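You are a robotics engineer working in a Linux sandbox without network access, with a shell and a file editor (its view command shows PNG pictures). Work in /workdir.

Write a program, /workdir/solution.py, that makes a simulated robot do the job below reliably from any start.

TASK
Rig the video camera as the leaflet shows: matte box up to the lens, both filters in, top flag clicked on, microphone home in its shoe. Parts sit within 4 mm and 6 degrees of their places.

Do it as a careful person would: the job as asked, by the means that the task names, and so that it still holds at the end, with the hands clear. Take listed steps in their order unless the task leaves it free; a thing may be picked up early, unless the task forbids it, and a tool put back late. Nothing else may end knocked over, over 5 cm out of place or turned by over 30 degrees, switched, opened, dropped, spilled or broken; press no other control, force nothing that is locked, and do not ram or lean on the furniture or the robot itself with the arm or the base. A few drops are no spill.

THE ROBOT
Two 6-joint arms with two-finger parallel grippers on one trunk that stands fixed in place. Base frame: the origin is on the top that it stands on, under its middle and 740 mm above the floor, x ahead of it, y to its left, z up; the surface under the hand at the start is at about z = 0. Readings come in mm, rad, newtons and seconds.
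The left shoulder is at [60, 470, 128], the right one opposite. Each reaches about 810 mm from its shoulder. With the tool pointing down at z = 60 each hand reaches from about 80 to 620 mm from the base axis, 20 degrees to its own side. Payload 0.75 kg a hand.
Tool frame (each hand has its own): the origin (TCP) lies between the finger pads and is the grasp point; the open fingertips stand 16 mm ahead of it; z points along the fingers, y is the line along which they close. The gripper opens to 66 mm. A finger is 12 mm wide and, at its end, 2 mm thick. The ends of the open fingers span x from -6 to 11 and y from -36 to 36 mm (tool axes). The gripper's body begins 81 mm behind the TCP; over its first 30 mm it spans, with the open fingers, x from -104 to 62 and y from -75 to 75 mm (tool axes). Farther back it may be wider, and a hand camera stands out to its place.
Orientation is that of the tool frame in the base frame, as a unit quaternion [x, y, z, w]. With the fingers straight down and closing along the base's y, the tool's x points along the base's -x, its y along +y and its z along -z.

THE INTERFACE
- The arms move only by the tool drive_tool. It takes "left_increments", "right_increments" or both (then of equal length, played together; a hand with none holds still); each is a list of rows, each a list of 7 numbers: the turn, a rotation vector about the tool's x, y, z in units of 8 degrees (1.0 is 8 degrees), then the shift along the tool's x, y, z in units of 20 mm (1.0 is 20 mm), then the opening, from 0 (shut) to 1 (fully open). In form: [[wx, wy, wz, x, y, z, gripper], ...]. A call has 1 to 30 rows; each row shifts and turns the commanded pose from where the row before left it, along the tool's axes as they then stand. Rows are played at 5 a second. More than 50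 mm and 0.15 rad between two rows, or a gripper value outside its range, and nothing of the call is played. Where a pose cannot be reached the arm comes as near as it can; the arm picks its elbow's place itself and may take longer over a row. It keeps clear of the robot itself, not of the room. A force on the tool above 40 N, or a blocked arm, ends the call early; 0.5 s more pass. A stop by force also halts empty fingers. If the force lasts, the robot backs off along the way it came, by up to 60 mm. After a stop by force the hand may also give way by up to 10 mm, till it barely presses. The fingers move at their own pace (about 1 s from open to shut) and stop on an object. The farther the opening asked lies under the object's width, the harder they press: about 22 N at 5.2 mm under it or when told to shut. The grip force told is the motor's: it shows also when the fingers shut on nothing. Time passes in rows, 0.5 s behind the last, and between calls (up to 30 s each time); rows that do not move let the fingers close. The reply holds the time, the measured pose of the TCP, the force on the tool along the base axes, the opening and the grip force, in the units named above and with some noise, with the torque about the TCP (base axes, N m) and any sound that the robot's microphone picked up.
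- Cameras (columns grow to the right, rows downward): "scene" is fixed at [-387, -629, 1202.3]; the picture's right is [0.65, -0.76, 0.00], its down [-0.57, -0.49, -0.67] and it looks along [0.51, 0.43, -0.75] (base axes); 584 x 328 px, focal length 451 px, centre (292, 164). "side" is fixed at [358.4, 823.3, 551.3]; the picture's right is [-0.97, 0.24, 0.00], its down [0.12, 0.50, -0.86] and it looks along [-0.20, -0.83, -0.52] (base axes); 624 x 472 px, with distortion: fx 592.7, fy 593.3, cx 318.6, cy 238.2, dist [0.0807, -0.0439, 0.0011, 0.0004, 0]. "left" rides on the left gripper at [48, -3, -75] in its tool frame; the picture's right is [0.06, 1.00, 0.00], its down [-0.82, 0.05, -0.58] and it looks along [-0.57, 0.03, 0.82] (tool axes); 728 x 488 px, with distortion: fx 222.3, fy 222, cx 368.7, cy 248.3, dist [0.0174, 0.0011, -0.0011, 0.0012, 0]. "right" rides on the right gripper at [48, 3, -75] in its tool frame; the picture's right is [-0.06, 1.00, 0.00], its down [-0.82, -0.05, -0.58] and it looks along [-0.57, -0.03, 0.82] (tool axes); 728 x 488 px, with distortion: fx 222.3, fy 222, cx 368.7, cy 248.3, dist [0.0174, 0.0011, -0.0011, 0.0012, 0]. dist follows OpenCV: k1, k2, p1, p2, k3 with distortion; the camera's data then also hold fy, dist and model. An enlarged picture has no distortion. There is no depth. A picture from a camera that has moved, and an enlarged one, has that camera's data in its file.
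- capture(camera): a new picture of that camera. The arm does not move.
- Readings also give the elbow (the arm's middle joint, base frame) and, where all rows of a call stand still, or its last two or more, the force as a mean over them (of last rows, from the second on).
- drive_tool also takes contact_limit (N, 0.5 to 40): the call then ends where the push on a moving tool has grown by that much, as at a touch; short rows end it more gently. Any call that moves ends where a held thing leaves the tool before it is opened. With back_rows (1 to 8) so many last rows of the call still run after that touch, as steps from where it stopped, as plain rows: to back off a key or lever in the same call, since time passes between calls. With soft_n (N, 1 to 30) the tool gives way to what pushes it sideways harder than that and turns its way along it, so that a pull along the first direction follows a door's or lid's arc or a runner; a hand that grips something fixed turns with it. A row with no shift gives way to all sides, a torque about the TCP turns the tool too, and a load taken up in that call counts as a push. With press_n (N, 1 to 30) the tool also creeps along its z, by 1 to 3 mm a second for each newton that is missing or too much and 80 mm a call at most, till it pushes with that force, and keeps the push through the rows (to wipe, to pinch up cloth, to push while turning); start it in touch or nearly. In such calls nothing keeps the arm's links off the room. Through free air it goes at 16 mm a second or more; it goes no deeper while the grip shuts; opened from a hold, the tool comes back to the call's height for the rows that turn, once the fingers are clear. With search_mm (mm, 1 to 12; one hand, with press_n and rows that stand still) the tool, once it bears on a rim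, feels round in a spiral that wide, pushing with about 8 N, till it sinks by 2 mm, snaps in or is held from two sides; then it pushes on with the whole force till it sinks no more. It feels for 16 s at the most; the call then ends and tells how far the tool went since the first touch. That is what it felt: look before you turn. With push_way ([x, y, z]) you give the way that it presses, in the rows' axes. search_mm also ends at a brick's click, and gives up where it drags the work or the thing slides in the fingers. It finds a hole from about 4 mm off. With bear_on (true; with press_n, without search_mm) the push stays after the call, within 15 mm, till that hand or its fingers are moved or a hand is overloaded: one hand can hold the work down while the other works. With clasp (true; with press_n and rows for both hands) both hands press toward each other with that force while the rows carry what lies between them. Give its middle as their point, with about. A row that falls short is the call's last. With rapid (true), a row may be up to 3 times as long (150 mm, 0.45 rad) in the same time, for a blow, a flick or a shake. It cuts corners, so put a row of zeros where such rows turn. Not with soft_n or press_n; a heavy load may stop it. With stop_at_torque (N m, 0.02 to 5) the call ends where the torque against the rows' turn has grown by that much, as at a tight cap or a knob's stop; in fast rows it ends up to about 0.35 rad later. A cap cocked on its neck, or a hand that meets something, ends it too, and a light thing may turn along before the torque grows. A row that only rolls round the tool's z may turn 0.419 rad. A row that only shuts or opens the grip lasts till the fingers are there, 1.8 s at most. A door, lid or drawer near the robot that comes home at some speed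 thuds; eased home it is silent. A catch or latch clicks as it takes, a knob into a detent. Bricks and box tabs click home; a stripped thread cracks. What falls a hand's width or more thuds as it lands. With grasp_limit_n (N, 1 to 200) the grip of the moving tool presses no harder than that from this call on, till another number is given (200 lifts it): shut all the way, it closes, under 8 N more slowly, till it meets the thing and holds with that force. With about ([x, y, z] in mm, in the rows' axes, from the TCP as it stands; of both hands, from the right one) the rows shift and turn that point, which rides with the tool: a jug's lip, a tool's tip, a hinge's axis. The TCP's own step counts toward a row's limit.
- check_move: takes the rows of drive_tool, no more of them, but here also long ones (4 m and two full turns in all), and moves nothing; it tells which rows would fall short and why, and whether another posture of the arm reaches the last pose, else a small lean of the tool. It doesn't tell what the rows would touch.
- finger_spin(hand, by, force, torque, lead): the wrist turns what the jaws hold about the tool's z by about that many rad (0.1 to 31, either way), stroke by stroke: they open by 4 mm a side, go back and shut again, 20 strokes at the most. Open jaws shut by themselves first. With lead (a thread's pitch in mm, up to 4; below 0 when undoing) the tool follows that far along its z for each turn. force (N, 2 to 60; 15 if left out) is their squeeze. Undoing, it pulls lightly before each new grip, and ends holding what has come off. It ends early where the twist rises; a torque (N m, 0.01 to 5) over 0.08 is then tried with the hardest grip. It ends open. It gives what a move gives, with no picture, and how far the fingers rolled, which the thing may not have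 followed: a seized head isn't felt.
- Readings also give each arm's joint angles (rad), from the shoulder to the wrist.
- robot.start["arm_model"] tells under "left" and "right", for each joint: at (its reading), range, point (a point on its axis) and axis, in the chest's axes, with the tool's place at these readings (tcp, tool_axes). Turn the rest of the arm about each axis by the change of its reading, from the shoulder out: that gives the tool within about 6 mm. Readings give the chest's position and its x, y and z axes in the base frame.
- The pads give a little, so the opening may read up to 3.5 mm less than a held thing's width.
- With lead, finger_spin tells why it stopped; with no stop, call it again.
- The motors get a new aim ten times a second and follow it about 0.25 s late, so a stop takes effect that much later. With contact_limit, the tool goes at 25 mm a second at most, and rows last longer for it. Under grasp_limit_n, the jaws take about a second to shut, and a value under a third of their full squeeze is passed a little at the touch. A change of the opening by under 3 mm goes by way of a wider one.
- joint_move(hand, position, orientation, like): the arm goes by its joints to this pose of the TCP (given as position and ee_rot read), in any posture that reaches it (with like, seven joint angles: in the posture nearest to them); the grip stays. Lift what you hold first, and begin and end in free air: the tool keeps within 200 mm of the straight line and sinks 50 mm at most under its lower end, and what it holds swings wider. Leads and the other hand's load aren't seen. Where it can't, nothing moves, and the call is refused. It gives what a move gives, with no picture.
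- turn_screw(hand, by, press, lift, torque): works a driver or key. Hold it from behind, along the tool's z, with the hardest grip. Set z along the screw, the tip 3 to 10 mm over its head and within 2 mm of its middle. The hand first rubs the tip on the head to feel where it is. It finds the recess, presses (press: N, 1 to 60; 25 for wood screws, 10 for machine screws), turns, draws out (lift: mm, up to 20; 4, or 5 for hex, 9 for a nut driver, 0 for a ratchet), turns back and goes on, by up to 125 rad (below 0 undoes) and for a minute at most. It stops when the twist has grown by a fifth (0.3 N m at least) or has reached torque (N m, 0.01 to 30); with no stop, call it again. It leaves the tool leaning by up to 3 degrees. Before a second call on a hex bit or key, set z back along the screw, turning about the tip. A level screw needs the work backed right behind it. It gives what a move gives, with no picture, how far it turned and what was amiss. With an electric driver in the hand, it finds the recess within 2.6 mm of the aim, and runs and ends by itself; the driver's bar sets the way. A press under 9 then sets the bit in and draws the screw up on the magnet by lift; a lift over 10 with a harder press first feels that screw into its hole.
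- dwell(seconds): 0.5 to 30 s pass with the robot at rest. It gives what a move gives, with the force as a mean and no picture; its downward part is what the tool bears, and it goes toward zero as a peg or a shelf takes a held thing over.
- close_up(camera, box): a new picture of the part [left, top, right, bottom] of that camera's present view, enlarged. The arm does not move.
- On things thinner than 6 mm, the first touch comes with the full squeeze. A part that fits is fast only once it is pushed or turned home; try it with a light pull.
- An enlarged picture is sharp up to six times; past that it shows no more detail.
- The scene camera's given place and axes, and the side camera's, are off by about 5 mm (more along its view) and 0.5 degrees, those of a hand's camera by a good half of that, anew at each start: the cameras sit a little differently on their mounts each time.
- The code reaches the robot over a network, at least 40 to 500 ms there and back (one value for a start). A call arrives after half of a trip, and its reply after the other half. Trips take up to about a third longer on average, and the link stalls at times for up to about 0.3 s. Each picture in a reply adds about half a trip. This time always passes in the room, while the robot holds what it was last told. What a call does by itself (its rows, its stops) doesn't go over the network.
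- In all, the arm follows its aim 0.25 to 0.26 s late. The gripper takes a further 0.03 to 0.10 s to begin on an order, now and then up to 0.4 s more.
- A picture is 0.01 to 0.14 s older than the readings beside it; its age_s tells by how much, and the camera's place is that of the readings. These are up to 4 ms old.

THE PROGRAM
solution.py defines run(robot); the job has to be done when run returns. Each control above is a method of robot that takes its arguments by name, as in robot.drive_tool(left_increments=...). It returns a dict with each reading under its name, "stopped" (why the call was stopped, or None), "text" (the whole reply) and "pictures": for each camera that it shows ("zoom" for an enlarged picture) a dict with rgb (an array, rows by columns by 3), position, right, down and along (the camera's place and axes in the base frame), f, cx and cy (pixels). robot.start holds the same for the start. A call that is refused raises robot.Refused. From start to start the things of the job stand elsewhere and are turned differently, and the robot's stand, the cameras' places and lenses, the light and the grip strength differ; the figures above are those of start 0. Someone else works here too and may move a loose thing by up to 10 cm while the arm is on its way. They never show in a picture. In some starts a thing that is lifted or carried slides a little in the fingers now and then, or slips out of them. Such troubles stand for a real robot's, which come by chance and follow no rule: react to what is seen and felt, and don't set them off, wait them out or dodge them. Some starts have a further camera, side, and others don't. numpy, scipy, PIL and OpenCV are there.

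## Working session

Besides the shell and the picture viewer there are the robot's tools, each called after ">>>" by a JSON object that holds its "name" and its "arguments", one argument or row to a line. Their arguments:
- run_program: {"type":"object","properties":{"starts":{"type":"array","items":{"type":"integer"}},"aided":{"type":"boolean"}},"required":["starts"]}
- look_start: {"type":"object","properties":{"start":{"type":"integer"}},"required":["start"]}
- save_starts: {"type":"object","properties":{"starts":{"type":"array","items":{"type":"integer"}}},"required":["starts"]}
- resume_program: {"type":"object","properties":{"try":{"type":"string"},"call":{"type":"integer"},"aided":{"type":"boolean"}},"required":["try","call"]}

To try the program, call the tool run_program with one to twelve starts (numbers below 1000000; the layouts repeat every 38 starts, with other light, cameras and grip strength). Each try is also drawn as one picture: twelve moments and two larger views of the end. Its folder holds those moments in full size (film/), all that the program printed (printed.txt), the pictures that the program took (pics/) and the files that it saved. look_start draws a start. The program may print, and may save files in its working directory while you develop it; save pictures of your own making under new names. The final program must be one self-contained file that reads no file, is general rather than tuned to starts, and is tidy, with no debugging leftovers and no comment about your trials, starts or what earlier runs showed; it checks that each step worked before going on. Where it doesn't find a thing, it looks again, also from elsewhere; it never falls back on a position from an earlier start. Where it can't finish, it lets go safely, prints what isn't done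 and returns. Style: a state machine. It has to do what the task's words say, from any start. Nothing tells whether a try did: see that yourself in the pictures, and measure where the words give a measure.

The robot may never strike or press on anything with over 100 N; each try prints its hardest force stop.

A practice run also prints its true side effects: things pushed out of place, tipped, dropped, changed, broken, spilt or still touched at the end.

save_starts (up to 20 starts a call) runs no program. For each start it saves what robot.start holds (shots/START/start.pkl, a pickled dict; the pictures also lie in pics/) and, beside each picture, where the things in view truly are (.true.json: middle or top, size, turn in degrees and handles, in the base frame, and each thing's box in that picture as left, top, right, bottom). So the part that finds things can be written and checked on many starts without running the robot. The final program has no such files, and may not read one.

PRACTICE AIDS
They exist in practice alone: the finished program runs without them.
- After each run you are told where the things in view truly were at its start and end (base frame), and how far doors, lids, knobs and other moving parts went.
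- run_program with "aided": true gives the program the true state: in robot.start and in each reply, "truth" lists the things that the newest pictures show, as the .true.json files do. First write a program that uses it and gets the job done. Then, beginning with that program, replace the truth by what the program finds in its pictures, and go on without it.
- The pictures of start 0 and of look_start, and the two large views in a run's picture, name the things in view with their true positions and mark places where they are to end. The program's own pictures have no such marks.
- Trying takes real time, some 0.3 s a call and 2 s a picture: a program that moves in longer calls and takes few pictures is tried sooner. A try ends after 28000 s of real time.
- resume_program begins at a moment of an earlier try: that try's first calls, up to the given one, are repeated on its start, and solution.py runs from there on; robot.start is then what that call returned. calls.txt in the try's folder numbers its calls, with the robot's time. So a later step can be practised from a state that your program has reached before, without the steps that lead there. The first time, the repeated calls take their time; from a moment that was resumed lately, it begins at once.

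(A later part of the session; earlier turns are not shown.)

```bash
cd /workdir && wc -l src/* && cat src/e_arm.py
```

```text
   114 src/a_geom.py
   172 src/b_shape.py
   147 src/c_models.py
   143 src/d_image.py
   176 src/e_arm.py
   293 src/f_world.py
   108 src/g_search.py
    90 src/g_vision.py
   108 src/h_plan.py
   327 src/j_hands.py
   206 src/k_find.py
   183 src/l_fit.py
   335 src/m_job.py
  2402 total
# -------------------------------------------------------------------- arms

OTHER = {'left': 'right', 'right': 'left'}
NO_PUSH = np.zeros((2, 3))


class Setback(Exception):
    """A step did not work."""


class Arm:
    """Kinematics and joint-space motion of one arm; both arms count their angles the same way round."""

    GIVE = np.array([6.0, 3.4, 3.2, 15.0, 5.0, 20.0]) * 1e-3        # rad per N m
    FRICTION = np.array([4.2, 2.0, 6.5, 2.0, 2.5, 3.5]) * 1e-3      # rad
    LEVER = np.array([450, 500, 350, 200, 200, 50])                 # mm at the tool per rad, roughly
    WEIGHTS = 7.8, 7.4, 6.9                                         # N: upper arm, forearm and hand
    FULL_GAP = 66.0

    def __init__(self, robot, name):
        self.robot, self.name = robot, name
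        model, used = robot.start['arm_model'][name], [0, 1, 3, 4, 5, 6]
        shoulder, elbow, wrist = np.array(model['point'])[[1, 3, 5]]
        self.shoulder = shoulder + np.round(robot.start['chest position'])
        self.upper, self.fore, self.tool = norm(elbow - shoulder), norm(wrist - elbow), norm(model['tcp'] - wrist)
        self.crook = model['at'][3] - np.arccos(unit(elbow - shoulder) @ unit(wrist - elbow))
        self.low, self.high = np.array(model['range'])[used].T + [[0.1], [-0.1]]
        self.low[2], self.low[4] = self.crook + 0.3, 0.2
        self.clicked, self.verdicts = False, {}
        self.take(robot.start)
        self.aim, self.opening, self.aim_known = self.reading, self.gap, False
        self.learnt = np.zeros((6, 2))
        self.learnt_doubt = np.tile(np.diag([2e-3, 1.2e-3]) ** 2, (6, 1, 1))

    def frames(self, q):
        """The tool's pose, and each joint's axis with a point on it."""
        waist = rot(q[0] * Z)
        elbow = self.shoulder + self.upper * waist @ rot((q[1] + self.crook) * Y) @ Z
        fore = waist @ rot((q[1] + q[2]) * Y) @ rot(q[3] * Z)
        wrist = elbow + self.fore * fore[:, 2]
        R = fore @ rot(q[4] * Y) @ rot(q[5] * Z)
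        axes = np.array([Z, waist[:, 1], waist[:, 1], fore[:, 2], fore[:, 1], R[:, 2]])
        points = np.array([self.shoulder, self.shoulder, elbow, wrist, wrist, wrist])
        return pose(R, wrist + self.tool * R[:, 2]), axes, points

    def forward(self, q):
        return self.frames(q)[0]

    def inverse(self, T):
        w = T[:3, 3] - self.tool * T[:3, 2] - self.shoulder
        bend = np.arccos(np.clip((w @ w - self.upper ** 2 - self.fore ** 2) / (2 * self.upper * self.fore), -1, 1))
        lean = np.arctan2(np.hypot(w[0], w[1]), w[2])
        lean -= np.arctan2(self.fore * np.sin(bend), self.upper + self.fore * np.cos(bend))
        waist = np.arctan2(w[1], w[0])
        R = (rot(waist * Z) @ rot((lean + bend) * Y)).T @ T[:3, :3]
        return np.array([waist, lean - self.crook, bend + self.crook, np.arctan2(R[1, 2], R[0, 2]),
                         np.arccos(np.clip(R[2, 2], -1, 1)), np.arctan2(R[2, 1], -R[2, 0])])

    def leeway(self, q):
        """How far the joints stay from the ends of their useful range."""
        return min((q - self.low).min(), (self.high - q).min())

    def take(self, reply):
        """Takes in the readings of a reply."""
        self.note(pose(Rotation.from_quat(reply[self.name + '_ee_rot']).as_matrix(), reply[self.name + '_position']))
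        self.gap = reply[self.name + '_finger_gap']
        self.clicked |= any(sound in reply['text'].lower() for sound in ('click', 'snap'))

    def note(self, reading):
        self.reading, self.q = reading, self.inverse(reading)

    def row(self, A, B):
        """The row that takes the tool from one pose to another."""
        step = offset(inv(A) @ B)
        return np.r_[step[3:] / (8 * DEG), step[:3] / 20, np.clip(self.opening / self.FULL_GAP, 0, 1)].tolist()

    def allows(self, q, opening):
        """Whether the robot lets the arm take this posture with the fingers so far open, its own body being near."""
        key = *q.round(3), opening
        if key not in self.verdicts:
            if abs(self.gap - opening) > 2:
                self.grip(opening)
            poses = [self.aim] + [self.forward(step) for step in np.linspace(self.q, self.aim_for(q), 12)]
            rows = [self.row(A, B) for A, B in zip(poses, poses[1:])]
            reply = self.robot.check_move(**{self.name + '_increments': rows})
            self.verdicts[key] = f' {len(rows)} (' not in reply['text']
        return self.verdicts[key]

    def play(self, aims):
        """Sends a row for each set of joint angles; tells why the robot stopped early, if it did."""
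        rows = []
        for q in aims:
            T = self.forward(q)
            step, self.aim = offset(inv(self.aim) @ T), T
            n = int(max(norm(step[:3]) / 48, norm(step[3:]) / 0.145)) + 1
            rows += [self.row(nudge(step * k / n), nudge(step * (k + 1) / n)) for k in range(n)]
        known, self.aim_known = self.aim_known, False
        for first in range(0, len(rows), 30):
            reply = self.robot.drive_tool(**{self.name + '_increments': rows[first:first + 30]})
            self.take(reply)
            if reply['stopped'] or 'as far as the arm can' in reply['text']:
                self.aim = self.forward(self.aim_for(self.q))
                return reply['stopped'] or 'out of reach'
        self.aim_known = known
        return None

    def anchor(self):
        """Rows count from the commanded pose, which only a move to a given pose makes known. Needs free air."""
        T = self.forward(self.aim_for(self.q))
        try:
            self.take(self.robot.joint_move(hand=self.name, position=T[:3, 3].tolist(),
                                            orientation=Rotation.from_matrix(T[:3, :3]).as_quat().tolist()))
        except self.robot.Refused:
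            return
        self.aim, self.aim_known = T, True

    def aim_for(self, q, way=0.0, push=NO_PUSH):
        """The command that brings the joints to q against weight and friction, and pushes: a force, a tool point."""
        T, axes, points = self.frames(q)
        torque = np.cross(axes, apply(T, push[1]) - points) @ push[0] / 1000
        middles = points[1:3].mean(0), points[2:4].mean(0), apply(T, (-15, 0, -120))
        for last, at, weight in zip((2, 3, 6), middles, self.WEIGHTS):
            torque[:last] += np.cross(axes, at - points)[:last, 2] * weight / 1000
        friction = self.FRICTION + self.learnt[:, 1]
        friction[1] += 1.3e-3 * abs(torque[1])
        return q + self.GIVE * torque + self.learnt[:, 0] + way * friction

    def grip(self, opening):
        """Moves the fingers while the arm stays where it is."""
        self.opening = opening
        self.play([self.aim_for(self.q)] * 5)

    def between(self, a, b, mm, angle):
        """Joint angles from a to b, in steps of the tool no longer than given."""
        poses = [self.forward(a + s * (b - a)) for s in np.linspace(0, 1, 7)]
        steps = np.array([offset(inv(A) @ B) for A, B in zip(poses, poses[1:])])
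        n = int(np.ceil(6 * max(norm(steps[:, :3]).max() / mm, norm(steps[:, 3:]).max() / angle) + 1e-9))
        return [a + (b - a) * k / n for k in range(1, n + 1)]

    def travel(self, stations, pace=30.0):
        """Goes through the stations, starting and stopping gently."""
        if not self.aim_known:
            self.anchor()
        aims, a = [], self.q
        for b in stations:
            n = len(self.between(a, b, pace, pace * 0.0045)) + 2
            speed = np.minimum(np.minimum(np.arange(1, n + 1), np.arange(n, 0, -1)), 3)
            aims += [self.aim_for(a + s * (b - a)) for s in np.cumsum(speed) / speed.sum()]
            a = b
        stopped = self.play(aims + aims[-1:])
        if stopped:
            raise Setback(f'the {self.name} arm was stopped on its way ({stopped})')

    def creep(self, stations, pace=3.0, free=True, push=NO_PUSH):
        """Moves finely: each joint is aimed ahead by what its friction takes, and relaxed at the end.

        In free air the result also refines what is known of each joint's sag and friction.
        """
        aims, a, way = [], self.q, np.zeros(6)
        for b in stations:
            turned = np.where(abs(b - a) * self.LEVER > 0.05, np.sign(b - a), way)
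            steps = ([a] if (turned != way)[:3].any() else []) + self.between(a, b, pace, pace * 0.008)
            aims += [self.aim_for(q, turned, push) for q in steps]
            a, way = b, turned
        stopped = self.play(aims + aims[-1:] * 2 + [self.aim_for(a, 0.0, push)])
        self.aim_known &= norm((self.forward(a) - self.reading)[:3, 3]) < 10
        for j in np.flatnonzero(way) if free and self.aim_known else ():
            row, doubt = np.array([1, way[j]]), self.learnt_doubt[j]
            doubt += np.diag([5e-4, 2.5e-4]) ** 2
            gain = doubt @ row / (row @ doubt @ row + 2e-3 ** 2)
            doubt -= np.outer(gain, row @ doubt)
            learnt = self.learnt[j] + gain * np.clip(a[j] - self.q[j], -8e-3, 8e-3)
            self.learnt[j] = np.clip(learnt, (-8e-3, -1.5e-3), (8e-3, 4e-3))
        return stopped
```

```bash
cd /workdir && cat src/l_fit.py
```

```text
# ----------------------------------------------------------------- fitting

class Fitting:
    """One part in one hand, on its way into its place."""

    def __init__(self, hands, name, hand, grip):
        self.hands, self.world, self.vision = hands, hands.world, hands.vision
        self.name, self.hand, self.grip = name, hand, grip
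        self.part, self.host, self.arm = PARTS[name], PLACES[name][0], hands.arms[hand]
        self.balks, self.stuck, self.aside, self.lag = 0, False, np.zeros(2), np.zeros(6)
        self.hold_at_entry = None

    def pick_up(self, back=0):
        """The hand's pose for taking the part where it lies, or so far back from that."""
        return backed(self.world.where(self.name) @ self.grip.pose, back)

    def held(self):
        return self.arm.opening == 0 and max(self.grip.width - 5, 0.7) < self.arm.gap < self.grip.width + 4

    def depth(self):
        return self.hands.depth(self.name)

    def entered(self):
        """Whether the whole nose has been seen to go in."""
        return self.hold_at_entry is not None

    def engaged(self):
        return self.entered() or self.hands.engaged(self.name)

    def nearly_home(self):
        return self.entered() and self.depth() > self.part.slide - 5

    def hold(self):
        """The hand's pose on the part. Once in, that swivels between the pads, and the hand need not follow."""
        T = self.world.where(self.hand, self.name)
        swivel = rotvec(inv(self.hold_at_entry) @ T)[1] if self.entered() else 0.0
        return T @ shift(*PAD) @ turn((np.clip(swivel, -2 * DEG, 2 * DEG) - swivel) * Y) @ shift(*-PAD)

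    def box_gap(self):
        """How far the box that takes this part stands from the lens."""
        return self.hands.miss('box')[0] if self.host == 'box' else 0.0

    def goal(self, depth, aside=(0, 0)):
        """The hand's pose for the part to be so far in. A part that is in the box draws the box toward the lens."""
        part, place = self.part, self.hands.home(self.name)
        if self.host == 'box' and self.engaged():
            draw = np.clip(self.box_gap() + 0.7, 0, 0.5 + 4 * self.depth() / part.slide)
            place = place @ shift(-draw)
            if self.entered():
                place = self.hands.home('box', max(self.box_gap() - draw, -0.7)) @ PLACES[self.name][1]
        cant = part.cant * np.clip(2 - depth / (part.bite + 3), 0, 1)
        lead = part.lead + (depth - part.slide) * part.way + aside @ part.across
        return place @ shift(*lead) @ turn(cant) @ shift(*-part.lead) @ self.hold()

    def move(self, *poses, pace=2.0, force=np.zeros(3)):
        """Glides through the poses and pushes with the force, given in the part's axes, at its leading point."""
        push = self.hands.home(self.name)[:3, :3] @ force, apply(self.world.where(self.name, self.hand), self.part.lead)
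        stopped = self.arm.creep(self.hands.stations(self.hand, poses) + self.lag, pace, False, push)
        if stopped or not self.held():
            raise Setback(stopped or f'the {TITLES[self.name]} is no longer in the hand')

    def insist(self, goal, pace):
        """Moves to the goal, and from then on aims the joints further by some of what they fell short."""
        def limited(turns, mm):
            return turns / max(1, norm(turns * Arm.LEVER) / mm)

        self.move(goal, pace=pace)
        short = self.world.joints_for(self.hand, goal) - self.arm.q
        self.lag = limited(0.9 * self.lag + 0.6 * limited(short, 4), 7 if self.entered() else 3)

    def look(self, camera):
        """Looks at the nose and its opening, or at the whole part once the nose is in; tells what was seen."""
        shape, own = SHAPES[self.name], camera == self.hand
        if self.depth() > self.part.bite or (own and self.name == 'box'):
            spans = np.c_[shape.low - 20, shape.high + 20]
        else:
            spans = self.part.nose[:, None] + np.outer([28, shape.high[1] + 24, 28], [-1, 1])
        names = [self.name, self.host][::1 if own else -1] + ['rig'] * (self.host == 'box')
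        return self.vision.look(camera, names, apply(self.world.where(self.name), corners(*spans)))

    def gauge(self):
        """Measures how the part sits in the hand, where it may have slid and swivelled; tells if that worked."""
        world, cameras, pads = self.world, (self.hand, *self.vision.fixed, OTHER[self.hand]), shift(*PAD)
        world.loosen(self.name, spread6(1.5, 3), world.where(self.hand, self.name) @ pads)
        if not self.held() or self.vision.look(self.hand, [self.name]):
            return self.held()
        reach = norm(apply(world.where(self.name, self.hand), SHAPES[self.name].points) - PAD).max()
        around = apply(world.where(self.hand), PAD + reach * directions(30))
        poses = [pads @ turn(swivel * DEG * Y) @ inv(self.grip.pose @ pads) for swivel in range(-105, 106, 15)]
        return self.vision.decide(self.name, self.hand, poses, spread6((5, 1, 5), (4, 6, 4)), pads,
                                  {camera: self.vision.shoot(camera, around) for camera in cameras})

    def slipped(self):
        """Whether the part sits quite otherwise in the hand than it was taken."""
        change = offset(inv(self.grip.pose) @ self.hold())
        return norm(change[:3]) > 8 or norm(change[3:]) > 10 * DEG

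    def as_held(self):
        return self.hand, self.grip._replace(pose=self.hold())

    def inspect(self):
        """Measures the part against what takes it, allowing that all of them have given a little.

        With each balk the other hand looks first, so that one camera's mismatch does not last.
        """
        world, seen = self.world, []
        first = OTHER[self.hand] if self.balks % 2 else self.hand
        world.loosen(self.name, spread6(0.3, (0.5, 1.2, 0.5)), self.grip.pose @ shift(*PAD))
        world.unsettle('rig', 0.2, 0.1)
        if self.host == 'box':
            world.loosen('box', spread6((1.0, 0.1, 0.1), (0.1, 0.4, 0.3)), shift(-8, 0, 16))
        for camera in (first, OTHER[first], *self.vision.fixed):
            seen += self.look(camera)
            if min(seen.count(self.name), seen.count(self.host)) > 1:
                break
        for name in (self.name, self.host):
            if name not in seen:
                raise Setback(f'the {TITLES[name]} is not where it should be')
        if self.depth() < 1.5:
            self.hold_at_entry = None
        elif not self.entered() and self.engaged() and self.depth() > self.part.bite:
            self.hold_at_entry = self.hold()
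        for name in [self.name] * self.entered() + ['box'] * (self.host == 'box'):
            self.hands.confine(name)

    def line_up(self):
        """Holds the part just short of its opening, and square to it."""
        self.lag = np.zeros(6)
        self.move(self.goal(-3.5, self.aside))
        self.inspect()
        if self.depth() < 0:
            lead = self.world.where(self.name, self.hand) @ shift(*self.part.lead)
            self.hands.trim(self.hand, self.goal(-3.5, self.aside), lead, spread6(0.4 + 1.5 * abs(self.part.way), 0.6))

    def probe(self, depth):
        """Goes on to that depth and pushes lightly while circling."""
        self.insist(self.goal(depth, self.aside), 1.2)
        swing, force = min(0.7 + 0.3 * self.balks, 1.8), min(1.5 + 0.25 * self.balks, 3.0)
        circles = [self.goal(depth, self.aside + swing * np.sin(a / 4) * np.array([np.cos(a), np.sin(a)]))
                   for a in np.linspace(0, 4 * np.pi, 11)]
        self.move(*circles, pace=0.8, force=force * self.part.way)

    def advance(self):
        """One step further in: by feel at the opening or where the part sticks, else in a longer stride."""
        before = max(self.depth(), 0)
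        if self.stuck or not self.entered():
            stride = 1.5
            self.probe(before + stride)
        else:
            stride = min(before + 4, 18, self.part.slide - before)
            self.insist(self.goal(before + stride), 2)
        self.inspect()
        self.stuck = self.depth() - before < max(1, 0.4 * stride) or not (self.engaged() or self.depth() < 1.5)
        if self.stuck and not self.nearly_home():
            self.balks += 1
            self.aside = np.array([np.cos(2.4 * self.balks), np.sin(2.4 * self.balks)]) * (self.balks > 3)
            if self.engaged():
                self.ease_back(2)
            else:
                self.line_up()

    def ease_back(self, mm):
        self.move(self.goal(self.depth() - mm - norm(self.lag * Arm.LEVER) / 3, self.aside))
        self.inspect()

    def press(self, force):
        """Pushes the part home, and eases off again."""
        self.move(self.goal(self.part.slide + 1), pace=1, force=force * self.part.way)
        self.insist(self.goal(self.part.slide), 1)
        self.inspect()

    def shortfall(self):
        """How far the part, or the box that takes it, is from its stop."""
        return max(-self.hands.miss(self.name)[:3] @ self.part.way, self.box_gap())

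    def back_out(self):
        """Draws a part that has barely entered out again, step by step; tells whether it is free."""
        for _ in range(5):
            if -2 < self.depth() < 20 and not self.nearly_home():
                self.ease_back(7)
        return self.depth() < 0
```

```bash
cd /workdir && cat src/j_hands.py
```

```text
# ------------------------------------------------------------------- parts

PAD = np.array([3.5, 0, 12])
LIFT, STANDOFF = 40, 60

# The tool's pose on a part, the width between the pads, the opening to come with, and whether it serves for fitting.
Grip = collections.namedtuple('Grip', 'pose width opening fits')


def grips(point, closing, width, opening, fits=True, step=4):
    """Grips with the pads at `point`, leaning every way about the line along which they close."""
    frames = [rot(lean * DEG * closing) @ np.c_[np.cross(Z, side * closing), side * closing, -Z]
              for lean in range(-180, 180, step) for side in (1, -1)]
    return [Grip(pose(R, point - R @ PAD), width, opening, fits) for R in frames]


def backed(T, mm):
    """A tool pose drawn back and up by so much."""
    return shift(*(mm * unit(Z - T[:3, 2]))) @ T


class Part:
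    """How a part is held, which of its directions may be up when it is set down, and how it goes into its place.

    It slides along its axis `way` for `slide` mm, with the middle or a corner of its nose, `lead`, going first.
    It is canted by the rotation vector `cant` till, `bite` mm in, the whole nose has entered.
    """

    def __init__(self, holds, ups, way, slide, nose, bite, lead=0 * X, cant=0 * X):
        self.grips, self.ups = holds, ups
        self.way, self.slide, self.bite, self.cant = way, slide, bite, cant
        self.nose, self.lead = np.array(nose, float), nose + lead
        self.across = np.eye(3)[way == 0]


def filter_part(side):
    """A filter is fitted by the edges of its tab; one that has fallen may also be pinched by its frame."""
    by_tab = [grip._replace(fits=grip.pose[2, 2] < -0.35) for grip in grips((0, 21 * side, 96.5), Y, 26, 42)]
    rims = [(21 * side, 96), (-20 * side, 75), (0, 6), *itertools.product((-32, 32), (10, 40, 70))]
    pinches = [grip for y, z in rims for grip in grips((0, y, z), X, 8, 24, False, 15)]
    return Part(by_tab + pinches, [Z, X, -X], -Z, 81, (0, 0, 0), 7, 37 * side * Y, -3 * side * DEG * X)


BOX_GRIPS = grips((0, 0, 134.5), X, 55.8, 66) + [
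    grip for side in (-1, 1) for x, y, width in ((19, 44.5, 3), (-20, 35.5, 21))
    for grip in grips((x, y * side, 100), Y, width, width + 18, False, 10)]
FLAG_GRIPS = grips((-26.5, 0, 7.5), Y, 41.8, 58) + [
    grip for y in (-13, 0, 13) for grip in grips((-26.5, y, 10), X, 18, 32, False, 6)]
MIC_GRIPS = [grip._replace(pose=shift(z=30) @ turn(roll * DEG * X) @ grip.pose)
             for roll in range(-105, 106, 15) for grip in grips((-10, 0, -5), Y, 23.1, 42, step=6)]
PARTS = {'box': Part(BOX_GRIPS, [Z, Y, -Y], -X, 65.95, (-27.95, 0, 15.85), 6),
         'red': filter_part(-1),
         'blue': filter_part(1),
         'flag': Part(FLAG_GRIPS, [Z, X], -Z, 8.15, (-26.5, 0, 0), 3),
         'mic': Part(MIC_GRIPS, [Z, unit([0, 7, 1]), unit([0, -7, 1])], X, 30, (17.9, 0, 1.7), 5)}


class Hands:
    """Motions of the two hands, guided by the estimate."""

    def __init__(self, world, vision):
        self.world, self.vision, self.arms = world, vision, world.arms
        self.failed_grips, self.failed_spots = [], []

    def goto(self, hand, q):
        """Takes an arm to a posture by a free way."""
        stations = Room(self.world, hand).route(q)
        if stations is None:
            raise Setback(f'no free way for the {hand} arm')
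        self.arms[hand].travel(stations)

    def lookout(self, hand, bearing=20, radius=200):
        """A high posture that looks down on the table, turned inward by the bearing; by default that of rest."""
        arm = self.arms[hand]
        inward = -bearing * DEG * np.sign(arm.shoulder[1])
        ahead = pose(rot(np.pi * Y), (radius, 0, 130 + 0.2 * radius))
        return arm.inverse(shift(*arm.shoulder) @ turn(inward * Z) @ ahead)

    def park(self, *hands):
        for hand in hands:
            if abs(self.arms[hand].q - self.lookout(hand)).max() > 0.05:
                self.goto(hand, self.lookout(hand))

    def visit(self, room, postures):
        """Takes the first of the postures that an arm can reach with ample room; tells whether there was one."""
        for q in postures:
            stations = room.route(q, thorough=False) if room.clearance(q) > 20 else None
            if stations is not None:
                room.arm.travel(stations)
                return True
        return False

    def stations(self, hand, poses):
        """Joint angles along straight lines from where the hand is through the poses."""
        found, A = [], self.world.where(hand)
        for B in poses:
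            step = offset(inv(A) @ B)
            n = int(max(norm(step[:3]) / 10, norm(step[3:]) / 0.08)) + 1
            found += [self.world.joints_for(hand, A @ nudge(step * k / n)) for k in range(1, n + 1)]
            A = B
        return np.clip(found, self.arms[hand].low - 0.1, self.arms[hand].high + 0.1)

    def glide(self, hand, *poses, **manner):
        """Moves the hand along straight lines through the poses."""
        return self.arms[hand].creep(self.stations(hand, poses), **manner)

    def trim(self, hand, goal, frame, tolerance):
        """Nudges the fewest joints till a frame that rides with the hand is within the tolerances of its goal."""
        arm = self.arms[hand]
        for _ in range(5):
            T, axes, points = self.world.hand_frames(hand, arm.q)
            miss = offset(inv(T @ frame) @ goal @ frame) / tolerance
            if abs(miss).max() < 1:
                return
            J = adjoint(inv(T @ frame)) @ np.r_[np.cross(points, axes).T, axes.T] / tolerance[:, None]
            steps = [np.linalg.solve((J * used).T @ (J * used) + np.eye(6) / 0.03 ** 2, (J * used).T @ miss)
                     for used in corners(*[(0, 1)] * 6)[1:]]
            best = min(steps, key=lambda step: norm(miss - J @ step) ** 2 + 0.5 * np.count_nonzero(step))
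            arm.creep([arm.q + best])

    def home(self, name, out=0.0):
        """A part's place on the rig, or so far short of it."""
        host, place = PLACES[name]
        return self.world.where(host) @ place @ shift(*(-out * PARTS[name].way))

    def miss(self, name):
        """How far a part's middle is from its place, in the axes of that place: a shift and a turn."""
        middle = shift(*SHAPES[name].middle)
        return offset(inv(self.home(name) @ middle) @ self.world.where(name) @ middle)

    def lead(self, name):
        """Where a part's leading point is, counted from its place."""
        return apply(inv(self.home(name)) @ self.world.where(name), PARTS[name].lead) - PARTS[name].lead

    def depth(self, name):
        """How far a part has gone in."""
        return PARTS[name].slide + self.lead(name) @ PARTS[name].way

    def engaged(self, name):
        part, depth = PARTS[name], self.depth(name)
        return (1.5 < depth < part.slide + 5 and norm(part.across @ self.lead(name)) < 3.5 + 0.05 * depth
                and norm(self.miss(name)[3:]) < 0.3)

    def confine(self, name):
        """Takes in that a part which has entered its opening can only slide along it."""
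        part, (host, place), depth = PARTS[name], PLACES[name], max(self.depth(name), 3)
        root = adjoint(shift(*part.nose - depth / 2 * part.way)) * spread6(0.7 + 50 * abs(part.way), 50 / depth)
        T = place @ shift(*(depth - part.slide) * part.way)
        self.world.correct(name, host, T, np.linalg.inv(root @ root.T))

    def gets_at(self, hand, grip, q):
        """Whether the open hand has room in that posture: its fingers barely, its body with some to spare."""
        room = Room(self.world, hand, grip.opening, padding=7, alone=True)
        return self.arms[hand].leeway(q) > 0 and room.clearance(q) > -2.5

    def roomy(self, hand, grip, T):
        """Whether an arm has ample room, and is not folded tight, when it holds a part just above that pose."""
        q = self.world.joints_for(hand, shift(z=LIFT) @ T @ grip.pose)
        return q[2] < self.arms[hand].high[2] - 0.35 and Room(self.world, hand, grip.opening).clearance(q) > 15

    def best_grip(self, name, options, there, before, ask=True):
        """Of these hands and grips, that with most room and least stretch for taking a part by `before` to `there`.

        Gives the hand, the grip and `there`, or None. With `ask`, the robot has to confirm that it reaches the part.
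        """
        world, here, rough, rated = self.world, self.world.where(name), [], []
        held = world.root(name) in self.arms
        here, lifted = (before, before) if held else (here, shift(z=LIFT) @ here)
        for hand, grip in options:
            arm, poses = self.arms[hand], [T @ grip.pose for T in (here, there, lifted, before)]
            leans = np.arccos(np.clip([-T[2, 2] for T in poses], -1, 1))
            if leans.max() < 93 * DEG:
                qs = np.array([world.joints_for(hand, T) for T in poses])
                leeway, bends = min(arm.leeway(q) for q in qs), np.minimum(qs[:, 2] - arm.crook, 1.1)
                failures = sum(user == hand and abs(q - qs[0]).max() < 0.2 for user, q in self.failed_grips)
                ease = min(leeway, 0.25) + bends @ [0.2, 0, 0, 0.5] - 0.2 * leans.mean() - 0.3 * failures
                if leeway > 0:
                    rough.append((ease, hand, grip, qs))
        rough.sort(key=lambda entry: entry[0])
        while rough or rated:
            if rough and (not rated or rough[-1][0] > rated[-1][0]):
                ease, hand, grip, qs = rough.pop()
                coming, leaving = (Room(world, hand, gap, alone=True) for gap in (grip.opening, grip.width + 6))
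                standoff = world.joints_for(hand, backed(here @ grip.pose, STANDOFF))
                clear = min(coming.clearance(qs[0]), leaving.clearance(qs[1]), coming.clearance(standoff) - 10)
                if clear > -2.5 and self.gets_at(hand, grip, qs[0]):
                    rated.append((ease - 0.06 * max(7 - clear, 0), hand, grip, qs))
                    rated.sort(key=lambda entry: entry[0])
            else:
                _, hand, grip, qs = rated.pop()
                drawn_in = qs[0] + [0, 0, 0.02, 0, 0, 0]
                if held or not ask or self.arms[hand].allows(drawn_in, grip.opening):
                    return hand, grip, there
        return None

    def options(self, name):
        return list(itertools.product(self.arms, PARTS[name].grips))

    def choose_grip(self, name, options, ask=True):
        """That one of these hands and grips which best serves to fit the part, or None."""
        options = [(hand, grip) for hand, grip in options if grip.fits]
        return self.best_grip(name, options, self.home(name), self.home(name, PARTS[name].slide + 8), ask)

    def neighbours(self, name):
        """All else that stands on the table: shapes and poses."""
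        return [(TRUNK, np.eye(4)), *((PEDESTAL, shift(*arm.shoulder)) for arm in self.arms.values()),
                *((SHAPES[thing], self.world.where(thing)) for thing in self.world.things() if thing != name)]

    def layovers(self, name, ups):
        """Poses for a part at free places on the table, the handiest and those most like its final one first."""
        world, shape, home, found = self.world, SHAPES[name], self.home(name), []
        spots = corners(range(80, 521, 20), range(-520, 521, 20), [15])
        spots = spots[((spots[:, :2] > world.bench[0] + 130) & (spots[:, :2] < world.bench[1] - 140)).all(1)]
        for spot in self.failed_spots:
            spots = spots[norm(spots - spot) > 60]
        gaps = np.min([-other.depth(apply(inv(T), spots)) for other, T in self.neighbours(name)], 0) - shape.reach
        spots, gaps = spots[gaps > 12], gaps[gaps > 12]
        radii = np.array([norm((spots - arm.shoulder)[:, :2]) for arm in self.arms.values()])
        cramp = 10 * np.maximum(35 - gaps, 0) + 10 * np.maximum(240 - radii.min(0), 0)
        for stretch in (*radii, radii.max(0)):
            bother = abs(stretch - 330) + 3 * np.maximum(stretch - 560, 0) + 0.5 * norm(spots - home[:3, 3]) + cramp
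            order = np.argsort(bother)
            for k, up, yaw in itertools.product(order[distinct(spots[order], 70, 4)], ups, range(0, 360, 20)):
                T = turn(yaw * DEG * Z) @ shape.resting(up)
                T = shift(*(spots[k] - apply(T, shape.middle))[:2]) @ T
                found.append((3 * np.arccos(up[2]) + norm(rotvec(inv(home) @ T)) + 0.004 * bother[k], T))
        return [T for _, T in sorted(found, key=lambda entry: entry[0])]

    def usable(self, name, options):
        """Those of the hands and grips that can get at a part where it is."""
        world, here = self.world, self.world.where(name)
        return [(hand, grip) for hand, grip in options if world.root(name) == hand
                or (here @ grip.pose)[2, 2] < 0 and self.gets_at(hand, grip, world.joints_for(hand, here @ grip.pose))]

    def choose_layover(self, name, options, ups, height=0):
        """A hand, a grip and a pose in which to set a part down, if possible one to fit it from; or None.

        Where the hand cannot come down far enough, the pose is a finger's breadth above the table.
        """
        usable, second_best = self.usable(name, options), None
        for place in self.layovers(name, ups) if usable else ():
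            T = shift(z=height) @ place
            chosen = self.best_grip(name, usable[::len(usable) // 60 | 1], T, shift(z=LIFT) @ T)
            if not chosen or not self.roomy(*chosen):
                continue
            with self.world.supposing(name, place):
                if self.choose_grip(name, self.options(name), ask=False):
                    return chosen
            if not second_best and norm(offset(inv(self.world.where(name)) @ T) / spread6(60, 30)) > 1:
                second_best = chosen
        return second_best if second_best or height else self.choose_layover(name, options, ups, 13)

    def choose_drag(self, name):
        """A hand, a way to set its shut fingertips on a part, and a pose in the open to draw the part to; or None."""
        world, shape, here, ways = self.world, SHAPES[name], self.world.where(name), []
        others = self.neighbours(name)
        plumb = apply(here, shape.middle) + np.outer(np.linspace(1, -1, 200), shape.reach * Z)
        pads = plumb[(shape.depth(apply(inv(here), plumb)) > -6).argmax()]
        touches = [grip._replace(pose=inv(here) @ grip.pose) for closing in spokes(Z, 12)[:6]
                   for grip in grips(pads, closing, 0, 1, False, 15) if grip.pose[2, 2] < -0.7]
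        for way in spokes(Z, 16):
            path = [shift(*(mm * way)) @ here for mm in range(0, 91, 15)]
            gaps = np.array([min(separation(shape, T, *other, 60) for other in others) for T in path])
            middles = np.array([apply(T, shape.middle)[:2] for T in path])
            gaps = np.c_[gaps, middles - world.bench[0] - 100, world.bench[1] - middles - 100].min(1)
            last = np.cumprod(gaps > min(gaps[0] - 3, 2)).sum() - 1
            if last > 0:
                with world.supposing(name, path[last]):
                    ways.append((gaps[last] + 2 * min(len(self.usable(name, self.options(name)[::3])), 20), path[last]))
        for _, T in sorted(ways, key=lambda entry: -entry[0]):
            chosen = self.best_grip(name, itertools.product(self.arms, touches), T, shift(z=LIFT) @ T)
            if chosen:
                return chosen
        return None

    def watch(self, hand, names, spot, axes, reserved=()):
        """Brings a free hand to where its camera best shows how two things meet at a spot, along the given axes.

        What the other hand's camera sees is taken into account, and its reserved postures are kept free.
        """
        world, other = self.world, OTHER[hand]
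        scene = [(SHAPES[name], world.where(name), world.blockers(name, other, hand)) for name in names]

        def knowledge(C):
            ray = spot - C[:3, 3]
            focal = 5 * norm(ray)
            lens = Lens(focal, centre=300 - Lens(focal, centre=(0, 0)).project(apply(inv(C), spot)))
            covariance = np.outer(ray, ray) * 0.005 ** 2
            for shape, B, blockers in scene:
                sight = Sight(lens, shape, inv(C) @ B, seen_from(C, blockers), most=150, spacing=14)
                J = sight.across @ adjoint(inv(B) @ shift(*spot)) / sight.scale[:, None] / (0.4 + 0.002 * norm(ray))
                information = J.T @ (J * sight.weight[:, None]) + np.diag(spread6(2, 0.4) ** -2)
                covariance += np.linalg.inv(information)[:3, :3] + np.eye(3) / (1 + len(sight))
            return np.linalg.inv(covariance)

        known = 0.3 * knowledge(world.where(eye_of(other)))
        room = Room(world, hand, reserved=reserved)
        for distances in ((140, 190, 250), (330, 420, 520)):
            views = [(np.trace(axes @ np.linalg.inv(known + knowledge(C)) @ axes.T), q)
                     for q, C in room.viewpoints(spot, distances)]
            if self.visit(room, [q for _, q in sorted(views, key=lambda view: view[0])]):
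                return True
        return False

    def overlook(self, spot, radius, eyes):
        """Brings a hand's camera to a free view round a spot, unlike those from earlier eyes; tells which hand."""
        world = self.world
        around = spot + radius * directions(40) * [1, 1, 0.3]

        def fault(C, blockers):
            P = apply(inv(C), around)
            free = self.vision.lens[hand].inside(self.vision.lens[hand].project(P))
            for shape, B, grow in seen_from(C, blockers) + [(world.shape(hand), world.where(hand, eye_of(hand)), 1)]:
                free &= shape.hit(inv(B)[:3, 3], apply(inv(B), P), grow) > 1
            ray = C[:3, 3] - spot
            alike = any(unit(ray) @ unit(eye - spot) > 0.87 for eye in eyes)
            return alike - free.mean() - 0.2 * unit(ray)[2] + 0.001 * norm(ray)

        for hand in sorted(self.arms, key=lambda hand: norm(spot - self.arms[hand].shoulder)):
            self.park(OTHER[hand])
            room, others = Room(world, hand), world.blockers(None, None, hand)
            views = room.viewpoints(spot, 1.5 * radius + np.array([130, 210, 300]))
            if self.visit(room, [q for q, _ in sorted(views, key=lambda view: fault(view[1], others))]):
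                return hand
        return None
```

```bash
cd /workdir && cat src/m_job.py
```

```text
# --------------------------------------------------------------------- job

class Job:
    """The state machine: each state does one step, checks it, and returns the next state or raises a Setback."""

    def __init__(self, robot):
        self.robot = robot
        self.arms = {hand: Arm(robot, hand) for hand in OTHER}
        self.world = World(self.arms)
        self.vision = Vision(robot, self.world)
        self.hands = Hands(self.world, self.vision)
        self.finder = Finder(self.hands)
        self.name = self.work = self.origin = self.errand = self.target = None
        self.flag_fast = self.reviewed = False
        self.attempts, self.refits = collections.Counter(), collections.Counter()
        self.setbacks = self.fumbles = 0

    def run(self):
        state, ways_out = self.survey, {self.give_up: self.retire, self.retire: self.report, self.report: None}
        while state:
            try:
                state = state()
            except (Setback, self.robot.Refused, ValueError, IndexError) as setback:
                print(f'{state.__name__}: {setback}')
                self.setbacks += 1
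                state = ways_out.get(state, self.recover if self.setbacks < 16 else self.give_up)

    def mounted(self, name):
        return name in self.world.things() and self.world.parent[name] == PLACES[name][0]

    def seated(self, name, mm):
        """Whether a part is that near its place; the flag must also have been heard to click."""
        miss, fast = self.hands.miss(name), name != 'flag' or self.flag_fast
        return self.mounted(name) and fast and norm(miss[:3]) < mm and norm(miss[3:]) < 5 * DEG

    def holding(self):
        return self.work is not None and self.world.parent[self.work.name] == self.work.hand

    def eye_part(self):
        """Has the working hand's camera confirm the part where it lies; tells what it saw."""
        parent = self.world.parent[self.name]
        return self.vision.look(self.work.hand, [parent, self.name] if parent in SHAPES else [self.name])

    def eye_load(self):
        """Checks, by the fingers' gap and a picture, that the part is in the hand."""
        if not self.work.gauge():
            raise Setback(f'the {TITLES[self.name]} is not held as it should be')

    def let_go(self, parent):
        """Opens the hand on a part that rests on `parent`, and draws back from it."""
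        work = self.work
        work.arm.grip(min(work.grip.opening, work.grip.width + (6 if work.name == 'blue' else 10)))
        self.world.attach(work.name, parent)
        self.world.loosen(work.name, spread6(1.5, 1.5), shift(*SHAPES[work.name].middle))
        self.hands.glide(work.hand, backed(self.world.where(work.hand), 45), pace=6, free=False)
        work.arm.opening, self.fumbles = Arm.FULL_GAP, 0

    def put_down(self, parent, place):
        """Lowers the held part onto a place, given in the frame of what will bear it, and lets go."""
        work, world = self.work, self.world
        place = world.where(parent) @ place
        above = shift(z=LIFT) @ place @ world.where(work.hand, work.name)
        self.hands.goto(work.hand, world.joints_for(work.hand, above))
        work.gauge()
        work.move(shift(z=-1) @ place @ world.where(work.hand, work.name))
        self.let_go(parent)

    # States

    def survey(self):
        """Finds the rig, takes each arm's bearings from it, makes sure of the leaflet, and finds the parts."""
        self.hands.park(*self.arms)
        if not self.finder.find(['leaflet', 'rig']) and 'rig' in self.world.lost:
            self.finder.confirm('leaflet')
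            raise Setback('the video camera was not found')
        self.world.unsettle('rig', 2, 1)
        for hand in self.arms:
            if not self.finder.orient(hand):
                self.finder.lose('rig')
                raise Setback(f'the {hand} hand does not see the video camera')
            self.hands.park(hand)
        if self.work is None:
            self.world.bench = self.world.where('rig')[:2, 3] + BENCH
            self.finder.confirm('leaflet')
            self.hands.park(*self.arms)
        self.finder.find(['red', 'blue', 'box', 'mic', 'flag'])
        for hand in self.arms:
            self.hands.park(hand)
            self.vision.look(hand, [name for name in self.world.things() if name != 'leaflet'])
        return self.choose

    def choose(self):
        """Picks the first part, in the leaflet's order, that is not in its place."""
        self.name = next((name for name in PARTS if not self.seated(name, 2.2 if self.refits[name] < 2 else 3.5)), None)
        if self.name is None:
            return self.report if self.reviewed else self.review
        self.attempts[self.name] += 1
        self.refits[self.name] += self.mounted(self.name)
        if self.attempts[self.name] > 14:
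            return self.give_up
        if self.name == 'box' and self.mounted('flag'):
            self.name = 'flag'
        self.reviewed = False
        if not self.finder.find(['rig', self.name]):
            raise Setback(f'the {TITLES[self.name]} or the video camera was not found')
        if self.hands.engaged(self.name):
            self.world.attach(self.name, PLACES[self.name][0])
        return self.plan

    def plan(self):
        """Chooses a hand and a grip: to fit the part at once, else to set it down better, else to drag it clear."""
        hands, name = self.hands, self.name
        hands.park(*self.arms)
        ways = [(self.carry, lambda: hands.choose_grip(name, hands.options(name))),
                (self.set_down, lambda: hands.choose_layover(name, hands.options(name), PARTS[name].ups))]
        if self.world.parent[name] is None:
            wedged = name in self.finder.fallen and self.fumbles == 2
            ways.insert(0 if wedged else 2, (self.drag, lambda: hands.choose_drag(name)))
        for errand, choose in ways:
            chosen = choose()
            if chosen:
                self.errand, self.work, self.target = errand, Fitting(hands, name, *chosen[:2]), chosen[2]
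                return self.approach
        raise Setback(f'no hand gets at the {TITLES[name]}')

    def approach(self):
        """Brings the open fingers round the part, looking at it again at each step."""
        work, world = self.work, self.world
        self.hands.failed_grips.append((work.hand, world.joints_for(work.hand, work.pick_up())))
        work.arm.opening = work.grip.opening
        self.hands.goto(work.hand, world.joints_for(work.hand, work.pick_up(STANDOFF)))
        for back, pace in ((22, 7), (0, 3)):
            if self.name not in self.eye_part() or self.hands.glide(work.hand, work.pick_up(back), pace=pace):
                return self.relocate
        if self.name not in self.eye_part() or norm((work.pick_up() - world.where(work.hand))[:3, 3]) > 7:
            return self.relocate
        self.hands.trim(work.hand, work.pick_up(), np.eye(4), spread6((1.2, 0.8, 1.2), 0.7))
        return self.drag if self.errand == self.drag else self.grasp

    def relocate(self):
        """The part is not where it was, or the hand did not get to it: backs off and looks afresh."""
        hand, last = self.work.hand, self.world.where(self.name)
        self.hands.glide(hand, backed(self.world.where(hand), 40), pace=7, free=False)
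        self.hands.goto(hand, Room(self.world, hand).raised(self.work.arm.q, 90, 50))
        seen = self.eye_part()
        self.fumbles = self.fumbles + 1 if self.name in seen else 0
        if not seen:
            self.finder.lose(self.name)
        elif self.name not in seen:
            self.finder.drop(self.name, last)
        if self.name not in self.finder.fallen:
            self.finder.spot(hand, [self.name])
        if not self.finder.find([self.name]):
            self.finder.drop(self.name, last)
        return self.choose

    def drag(self):
        """Draws a part that no hand can get round into the open, with the shut fingertips on its back."""
        work, hands = self.work, self.hands
        start, end = (shift(z=-4) @ T @ work.grip.pose for T in (self.world.where(self.name), self.target))
        work.arm.creep(hands.stations(work.hand, [start, end]), 4, False, (-3 * Z, PAD))
        hands.glide(work.hand, backed(self.world.where(work.hand), 45), pace=6, free=False)
        work.arm.opening, self.fumbles = Arm.FULL_GAP, 0
        self.finder.drop(self.name, self.target)
        return self.choose

    def grasp(self):
        """Shuts the fingers on the part. One that is on the rig already only needs to be pushed home."""
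        work, world, mounted = self.work, self.world, self.mounted(self.name)
        work.arm.grip(0)
        work.arm.clicked, self.fumbles = False, 0
        self.origin = world.parent[self.name], world.value[self.name]
        world.attach(self.name, work.hand)
        self.eye_load()
        self.hands.failed_grips.clear()
        self.finder.fallen.pop(self.name, None)
        return self.observe if mounted else self.lift

    def lift(self):
        """Raises the part till it is clear of what it stood on or in."""
        work = self.work
        for height, enough in ((LIFT, 8), (20, 0), (20, 0), (20, 0)):
            if Room(self.world, work.hand, alone=True).clearance(work.arm.q) < enough:
                work.move(shift(z=height) @ self.world.where(work.hand), pace=3)
                self.eye_load()
        return self.errand

    def set_down(self):
        """Leaves a part that lay badly, or sits badly in the hand, on the table, to take it anew."""
        work, ups = self.work, PARTS[self.name].ups
        if work.slipped():
            ups = ups + [unit(k * Z - work.hold()[:3, 2]) for k in (3, 1, 0)]
        self.hands.park(OTHER[work.hand])
        chosen = self.hands.choose_layover(self.name, [work.as_held()], ups)
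        parent, place = (None, chosen[2]) if chosen else self.origin
        self.hands.failed_spots.append((self.world.where(parent) @ place)[:3, 3])
        self.put_down(parent, place)
        self.hands.failed_spots.pop()
        if parent is None:
            self.finder.fallen[self.name] = place
        return self.choose

    def carry(self):
        """Brings the part to its opening, with a halt on the way to see that it still sits well."""
        work, free = self.work, OTHER[self.work.hand]
        if not any(self.vision.look(camera, ['rig']) for camera in (free, *self.vision.fixed, work.hand)):
            self.finder.lose('rig')
        if not self.finder.find(['rig'], [free]):
            raise Setback('the video camera was not found')
        self.hands.park(free)
        for out in (36, 14, 14):
            if work.slipped() and not self.hands.choose_grip(self.name, [work.as_held()]):
                return self.set_down
            q = self.world.joints_for(work.hand, shift(z=out * (self.name == 'mic')) @ work.goal(-out))
            if abs(q - work.arm.q) @ Arm.LEVER > 15 and (out < 20 or work.arm.leeway(q) > 0.1):
                self.hands.goto(work.hand, q)
                self.eye_load()
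                work.look(work.hand)
        return self.observe

    def observe(self):
        """Brings the free hand's camera to the opening, and lines the part up with it."""
        work = self.work
        reserved = [self.world.joints_for(work.hand, work.goal(work.part.slide))]
        before = self.hands.home(self.name, work.part.slide + 4)
        self.hands.watch(OTHER[work.hand], (self.name, work.host), apply(before, work.part.nose),
                         work.part.across @ before[:3, :3].T, reserved)
        work.inspect()
        if not work.engaged():
            work.line_up()
        return self.insert

    def insert(self):
        """Slides the part in, one measured step at a time."""
        work = self.work
        if work.nearly_home():
            return self.seat
        if work.balks > 14:
            raise Setback(f'the {TITLES[self.name]} does not go in')
        work.advance()
        return self.insert

    def seat(self):
        """Presses the part, harder each time, till it is seen at its stop and, if it is the flag, has clicked."""
        work = self.work
        for attempt in range(7):
            waiting = self.name == 'flag' and not self.flag_fast
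            work.press(2 + attempt * (2.0 if waiting else 0.3))
            self.flag_fast |= self.name == 'flag' and work.arm.clicked
            if work.shortfall() < 0.7 + 0.25 * attempt and (self.flag_fast or not waiting):
                break
        return self.release

    def release(self):
        """Lets go, and measures where the part has stayed."""
        self.let_go(self.work.host)
        self.work.inspect()
        return self.check_box

    def check_box(self):
        """Takes a close look at how the matte box meets the lens, since it slides at a touch."""
        world, hand = self.world, self.work.hand
        self.hands.park(OTHER[hand])
        spot = apply(world.where('rig'), LENS_FRONT)
        self.hands.watch(hand, ('box', 'rig'), spot, world.where('rig')[:3, :1].T)
        world.loosen('box', spread6((1.5, 0.3, 0.3), 0.4), shift(*SHAPES['box'].middle))
        for radius in (130, 70):
            self.vision.look(hand, ['rig', 'box'], spot + radius * directions(30))
            if self.hands.engaged('box'):
                self.hands.confine('box')
        return self.choose

    def review(self):
        """Sees that each part is still on the finished rig, and takes the hands away."""
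        hands = self.work.hand, OTHER[self.work.hand]
        for name, part in PARTS.items():
            self.world.loosen(name, spread6(0.1 + 0.5 * abs(part.way), 0.2))
        seen = self.vision.look(hands[0], ['rig', *PARTS])
        for hand in hands:
            for name in PARTS:
                spot = apply(self.world.where(name), SHAPES[name].middle)
                if name not in seen and self.hands.watch(hand, (name, 'rig'), spot, np.eye(3)):
                    seen += self.vision.look(hand, ['rig', *PARTS]) + self.vision.look(hand, [name])
            self.hands.park(hand)
        for name in reversed(PARTS):
            if name not in seen:
                self.finder.drop(name, self.world.where(name))
        self.reviewed = True
        return self.choose

    def recover(self):
        """After a setback: goes on with a part that is still held, else starts afresh."""
        work = self.work
        if self.holding() and work.held():
            known = work.gauge()
            if work.engaged() and not (known and work.back_out()):
                return self.release
            self.work = Fitting(self.hands, self.name, work.hand, work.grip)
            self.fumbles += 1
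            if self.fumbles > 1:
                self.errand = self.set_down
            return self.lift if known else self.set_down
        if self.holding():
            self.let_go(None)
            self.finder.drop(self.name, self.world.where(self.name))
            self.finder.find([self.name])
        elif self.name in self.finder.fallen and self.name in self.world.things():
            self.finder.drop(self.name, self.world.where(self.name))
        return self.survey

    def give_up(self):
        """Puts a held part back where it came from, unless it has entered its opening."""
        if self.holding() and self.work.held() and not self.work.engaged():
            self.put_down(*self.origin)
        return self.retire

    def retire(self):
        """Lowers what is still held onto whatever lies under it, lets go, and takes the hands away."""
        work = self.work
        if self.holding():
            room, T = Room(self.world, work.hand), self.world.where(work.hand)
            while work.held() and T[2, 3] > 0 and room.clearance(self.world.joints_for(work.hand, T)) > 4:
                T = shift(z=-4) @ T
            self.hands.glide(work.hand, T, pace=6, free=False)
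            self.let_go(work.host if work.held() and work.engaged() else None)
        self.hands.park(*self.arms)
        return self.report

    def report(self):
        undone = [TITLES[name] for name in PARTS if not self.seated(name, 4)]
        print('Not in place: ' + ', '.join(undone) if undone else 'The video camera is rigged.')


def run(robot):
    Job(robot).run()
```

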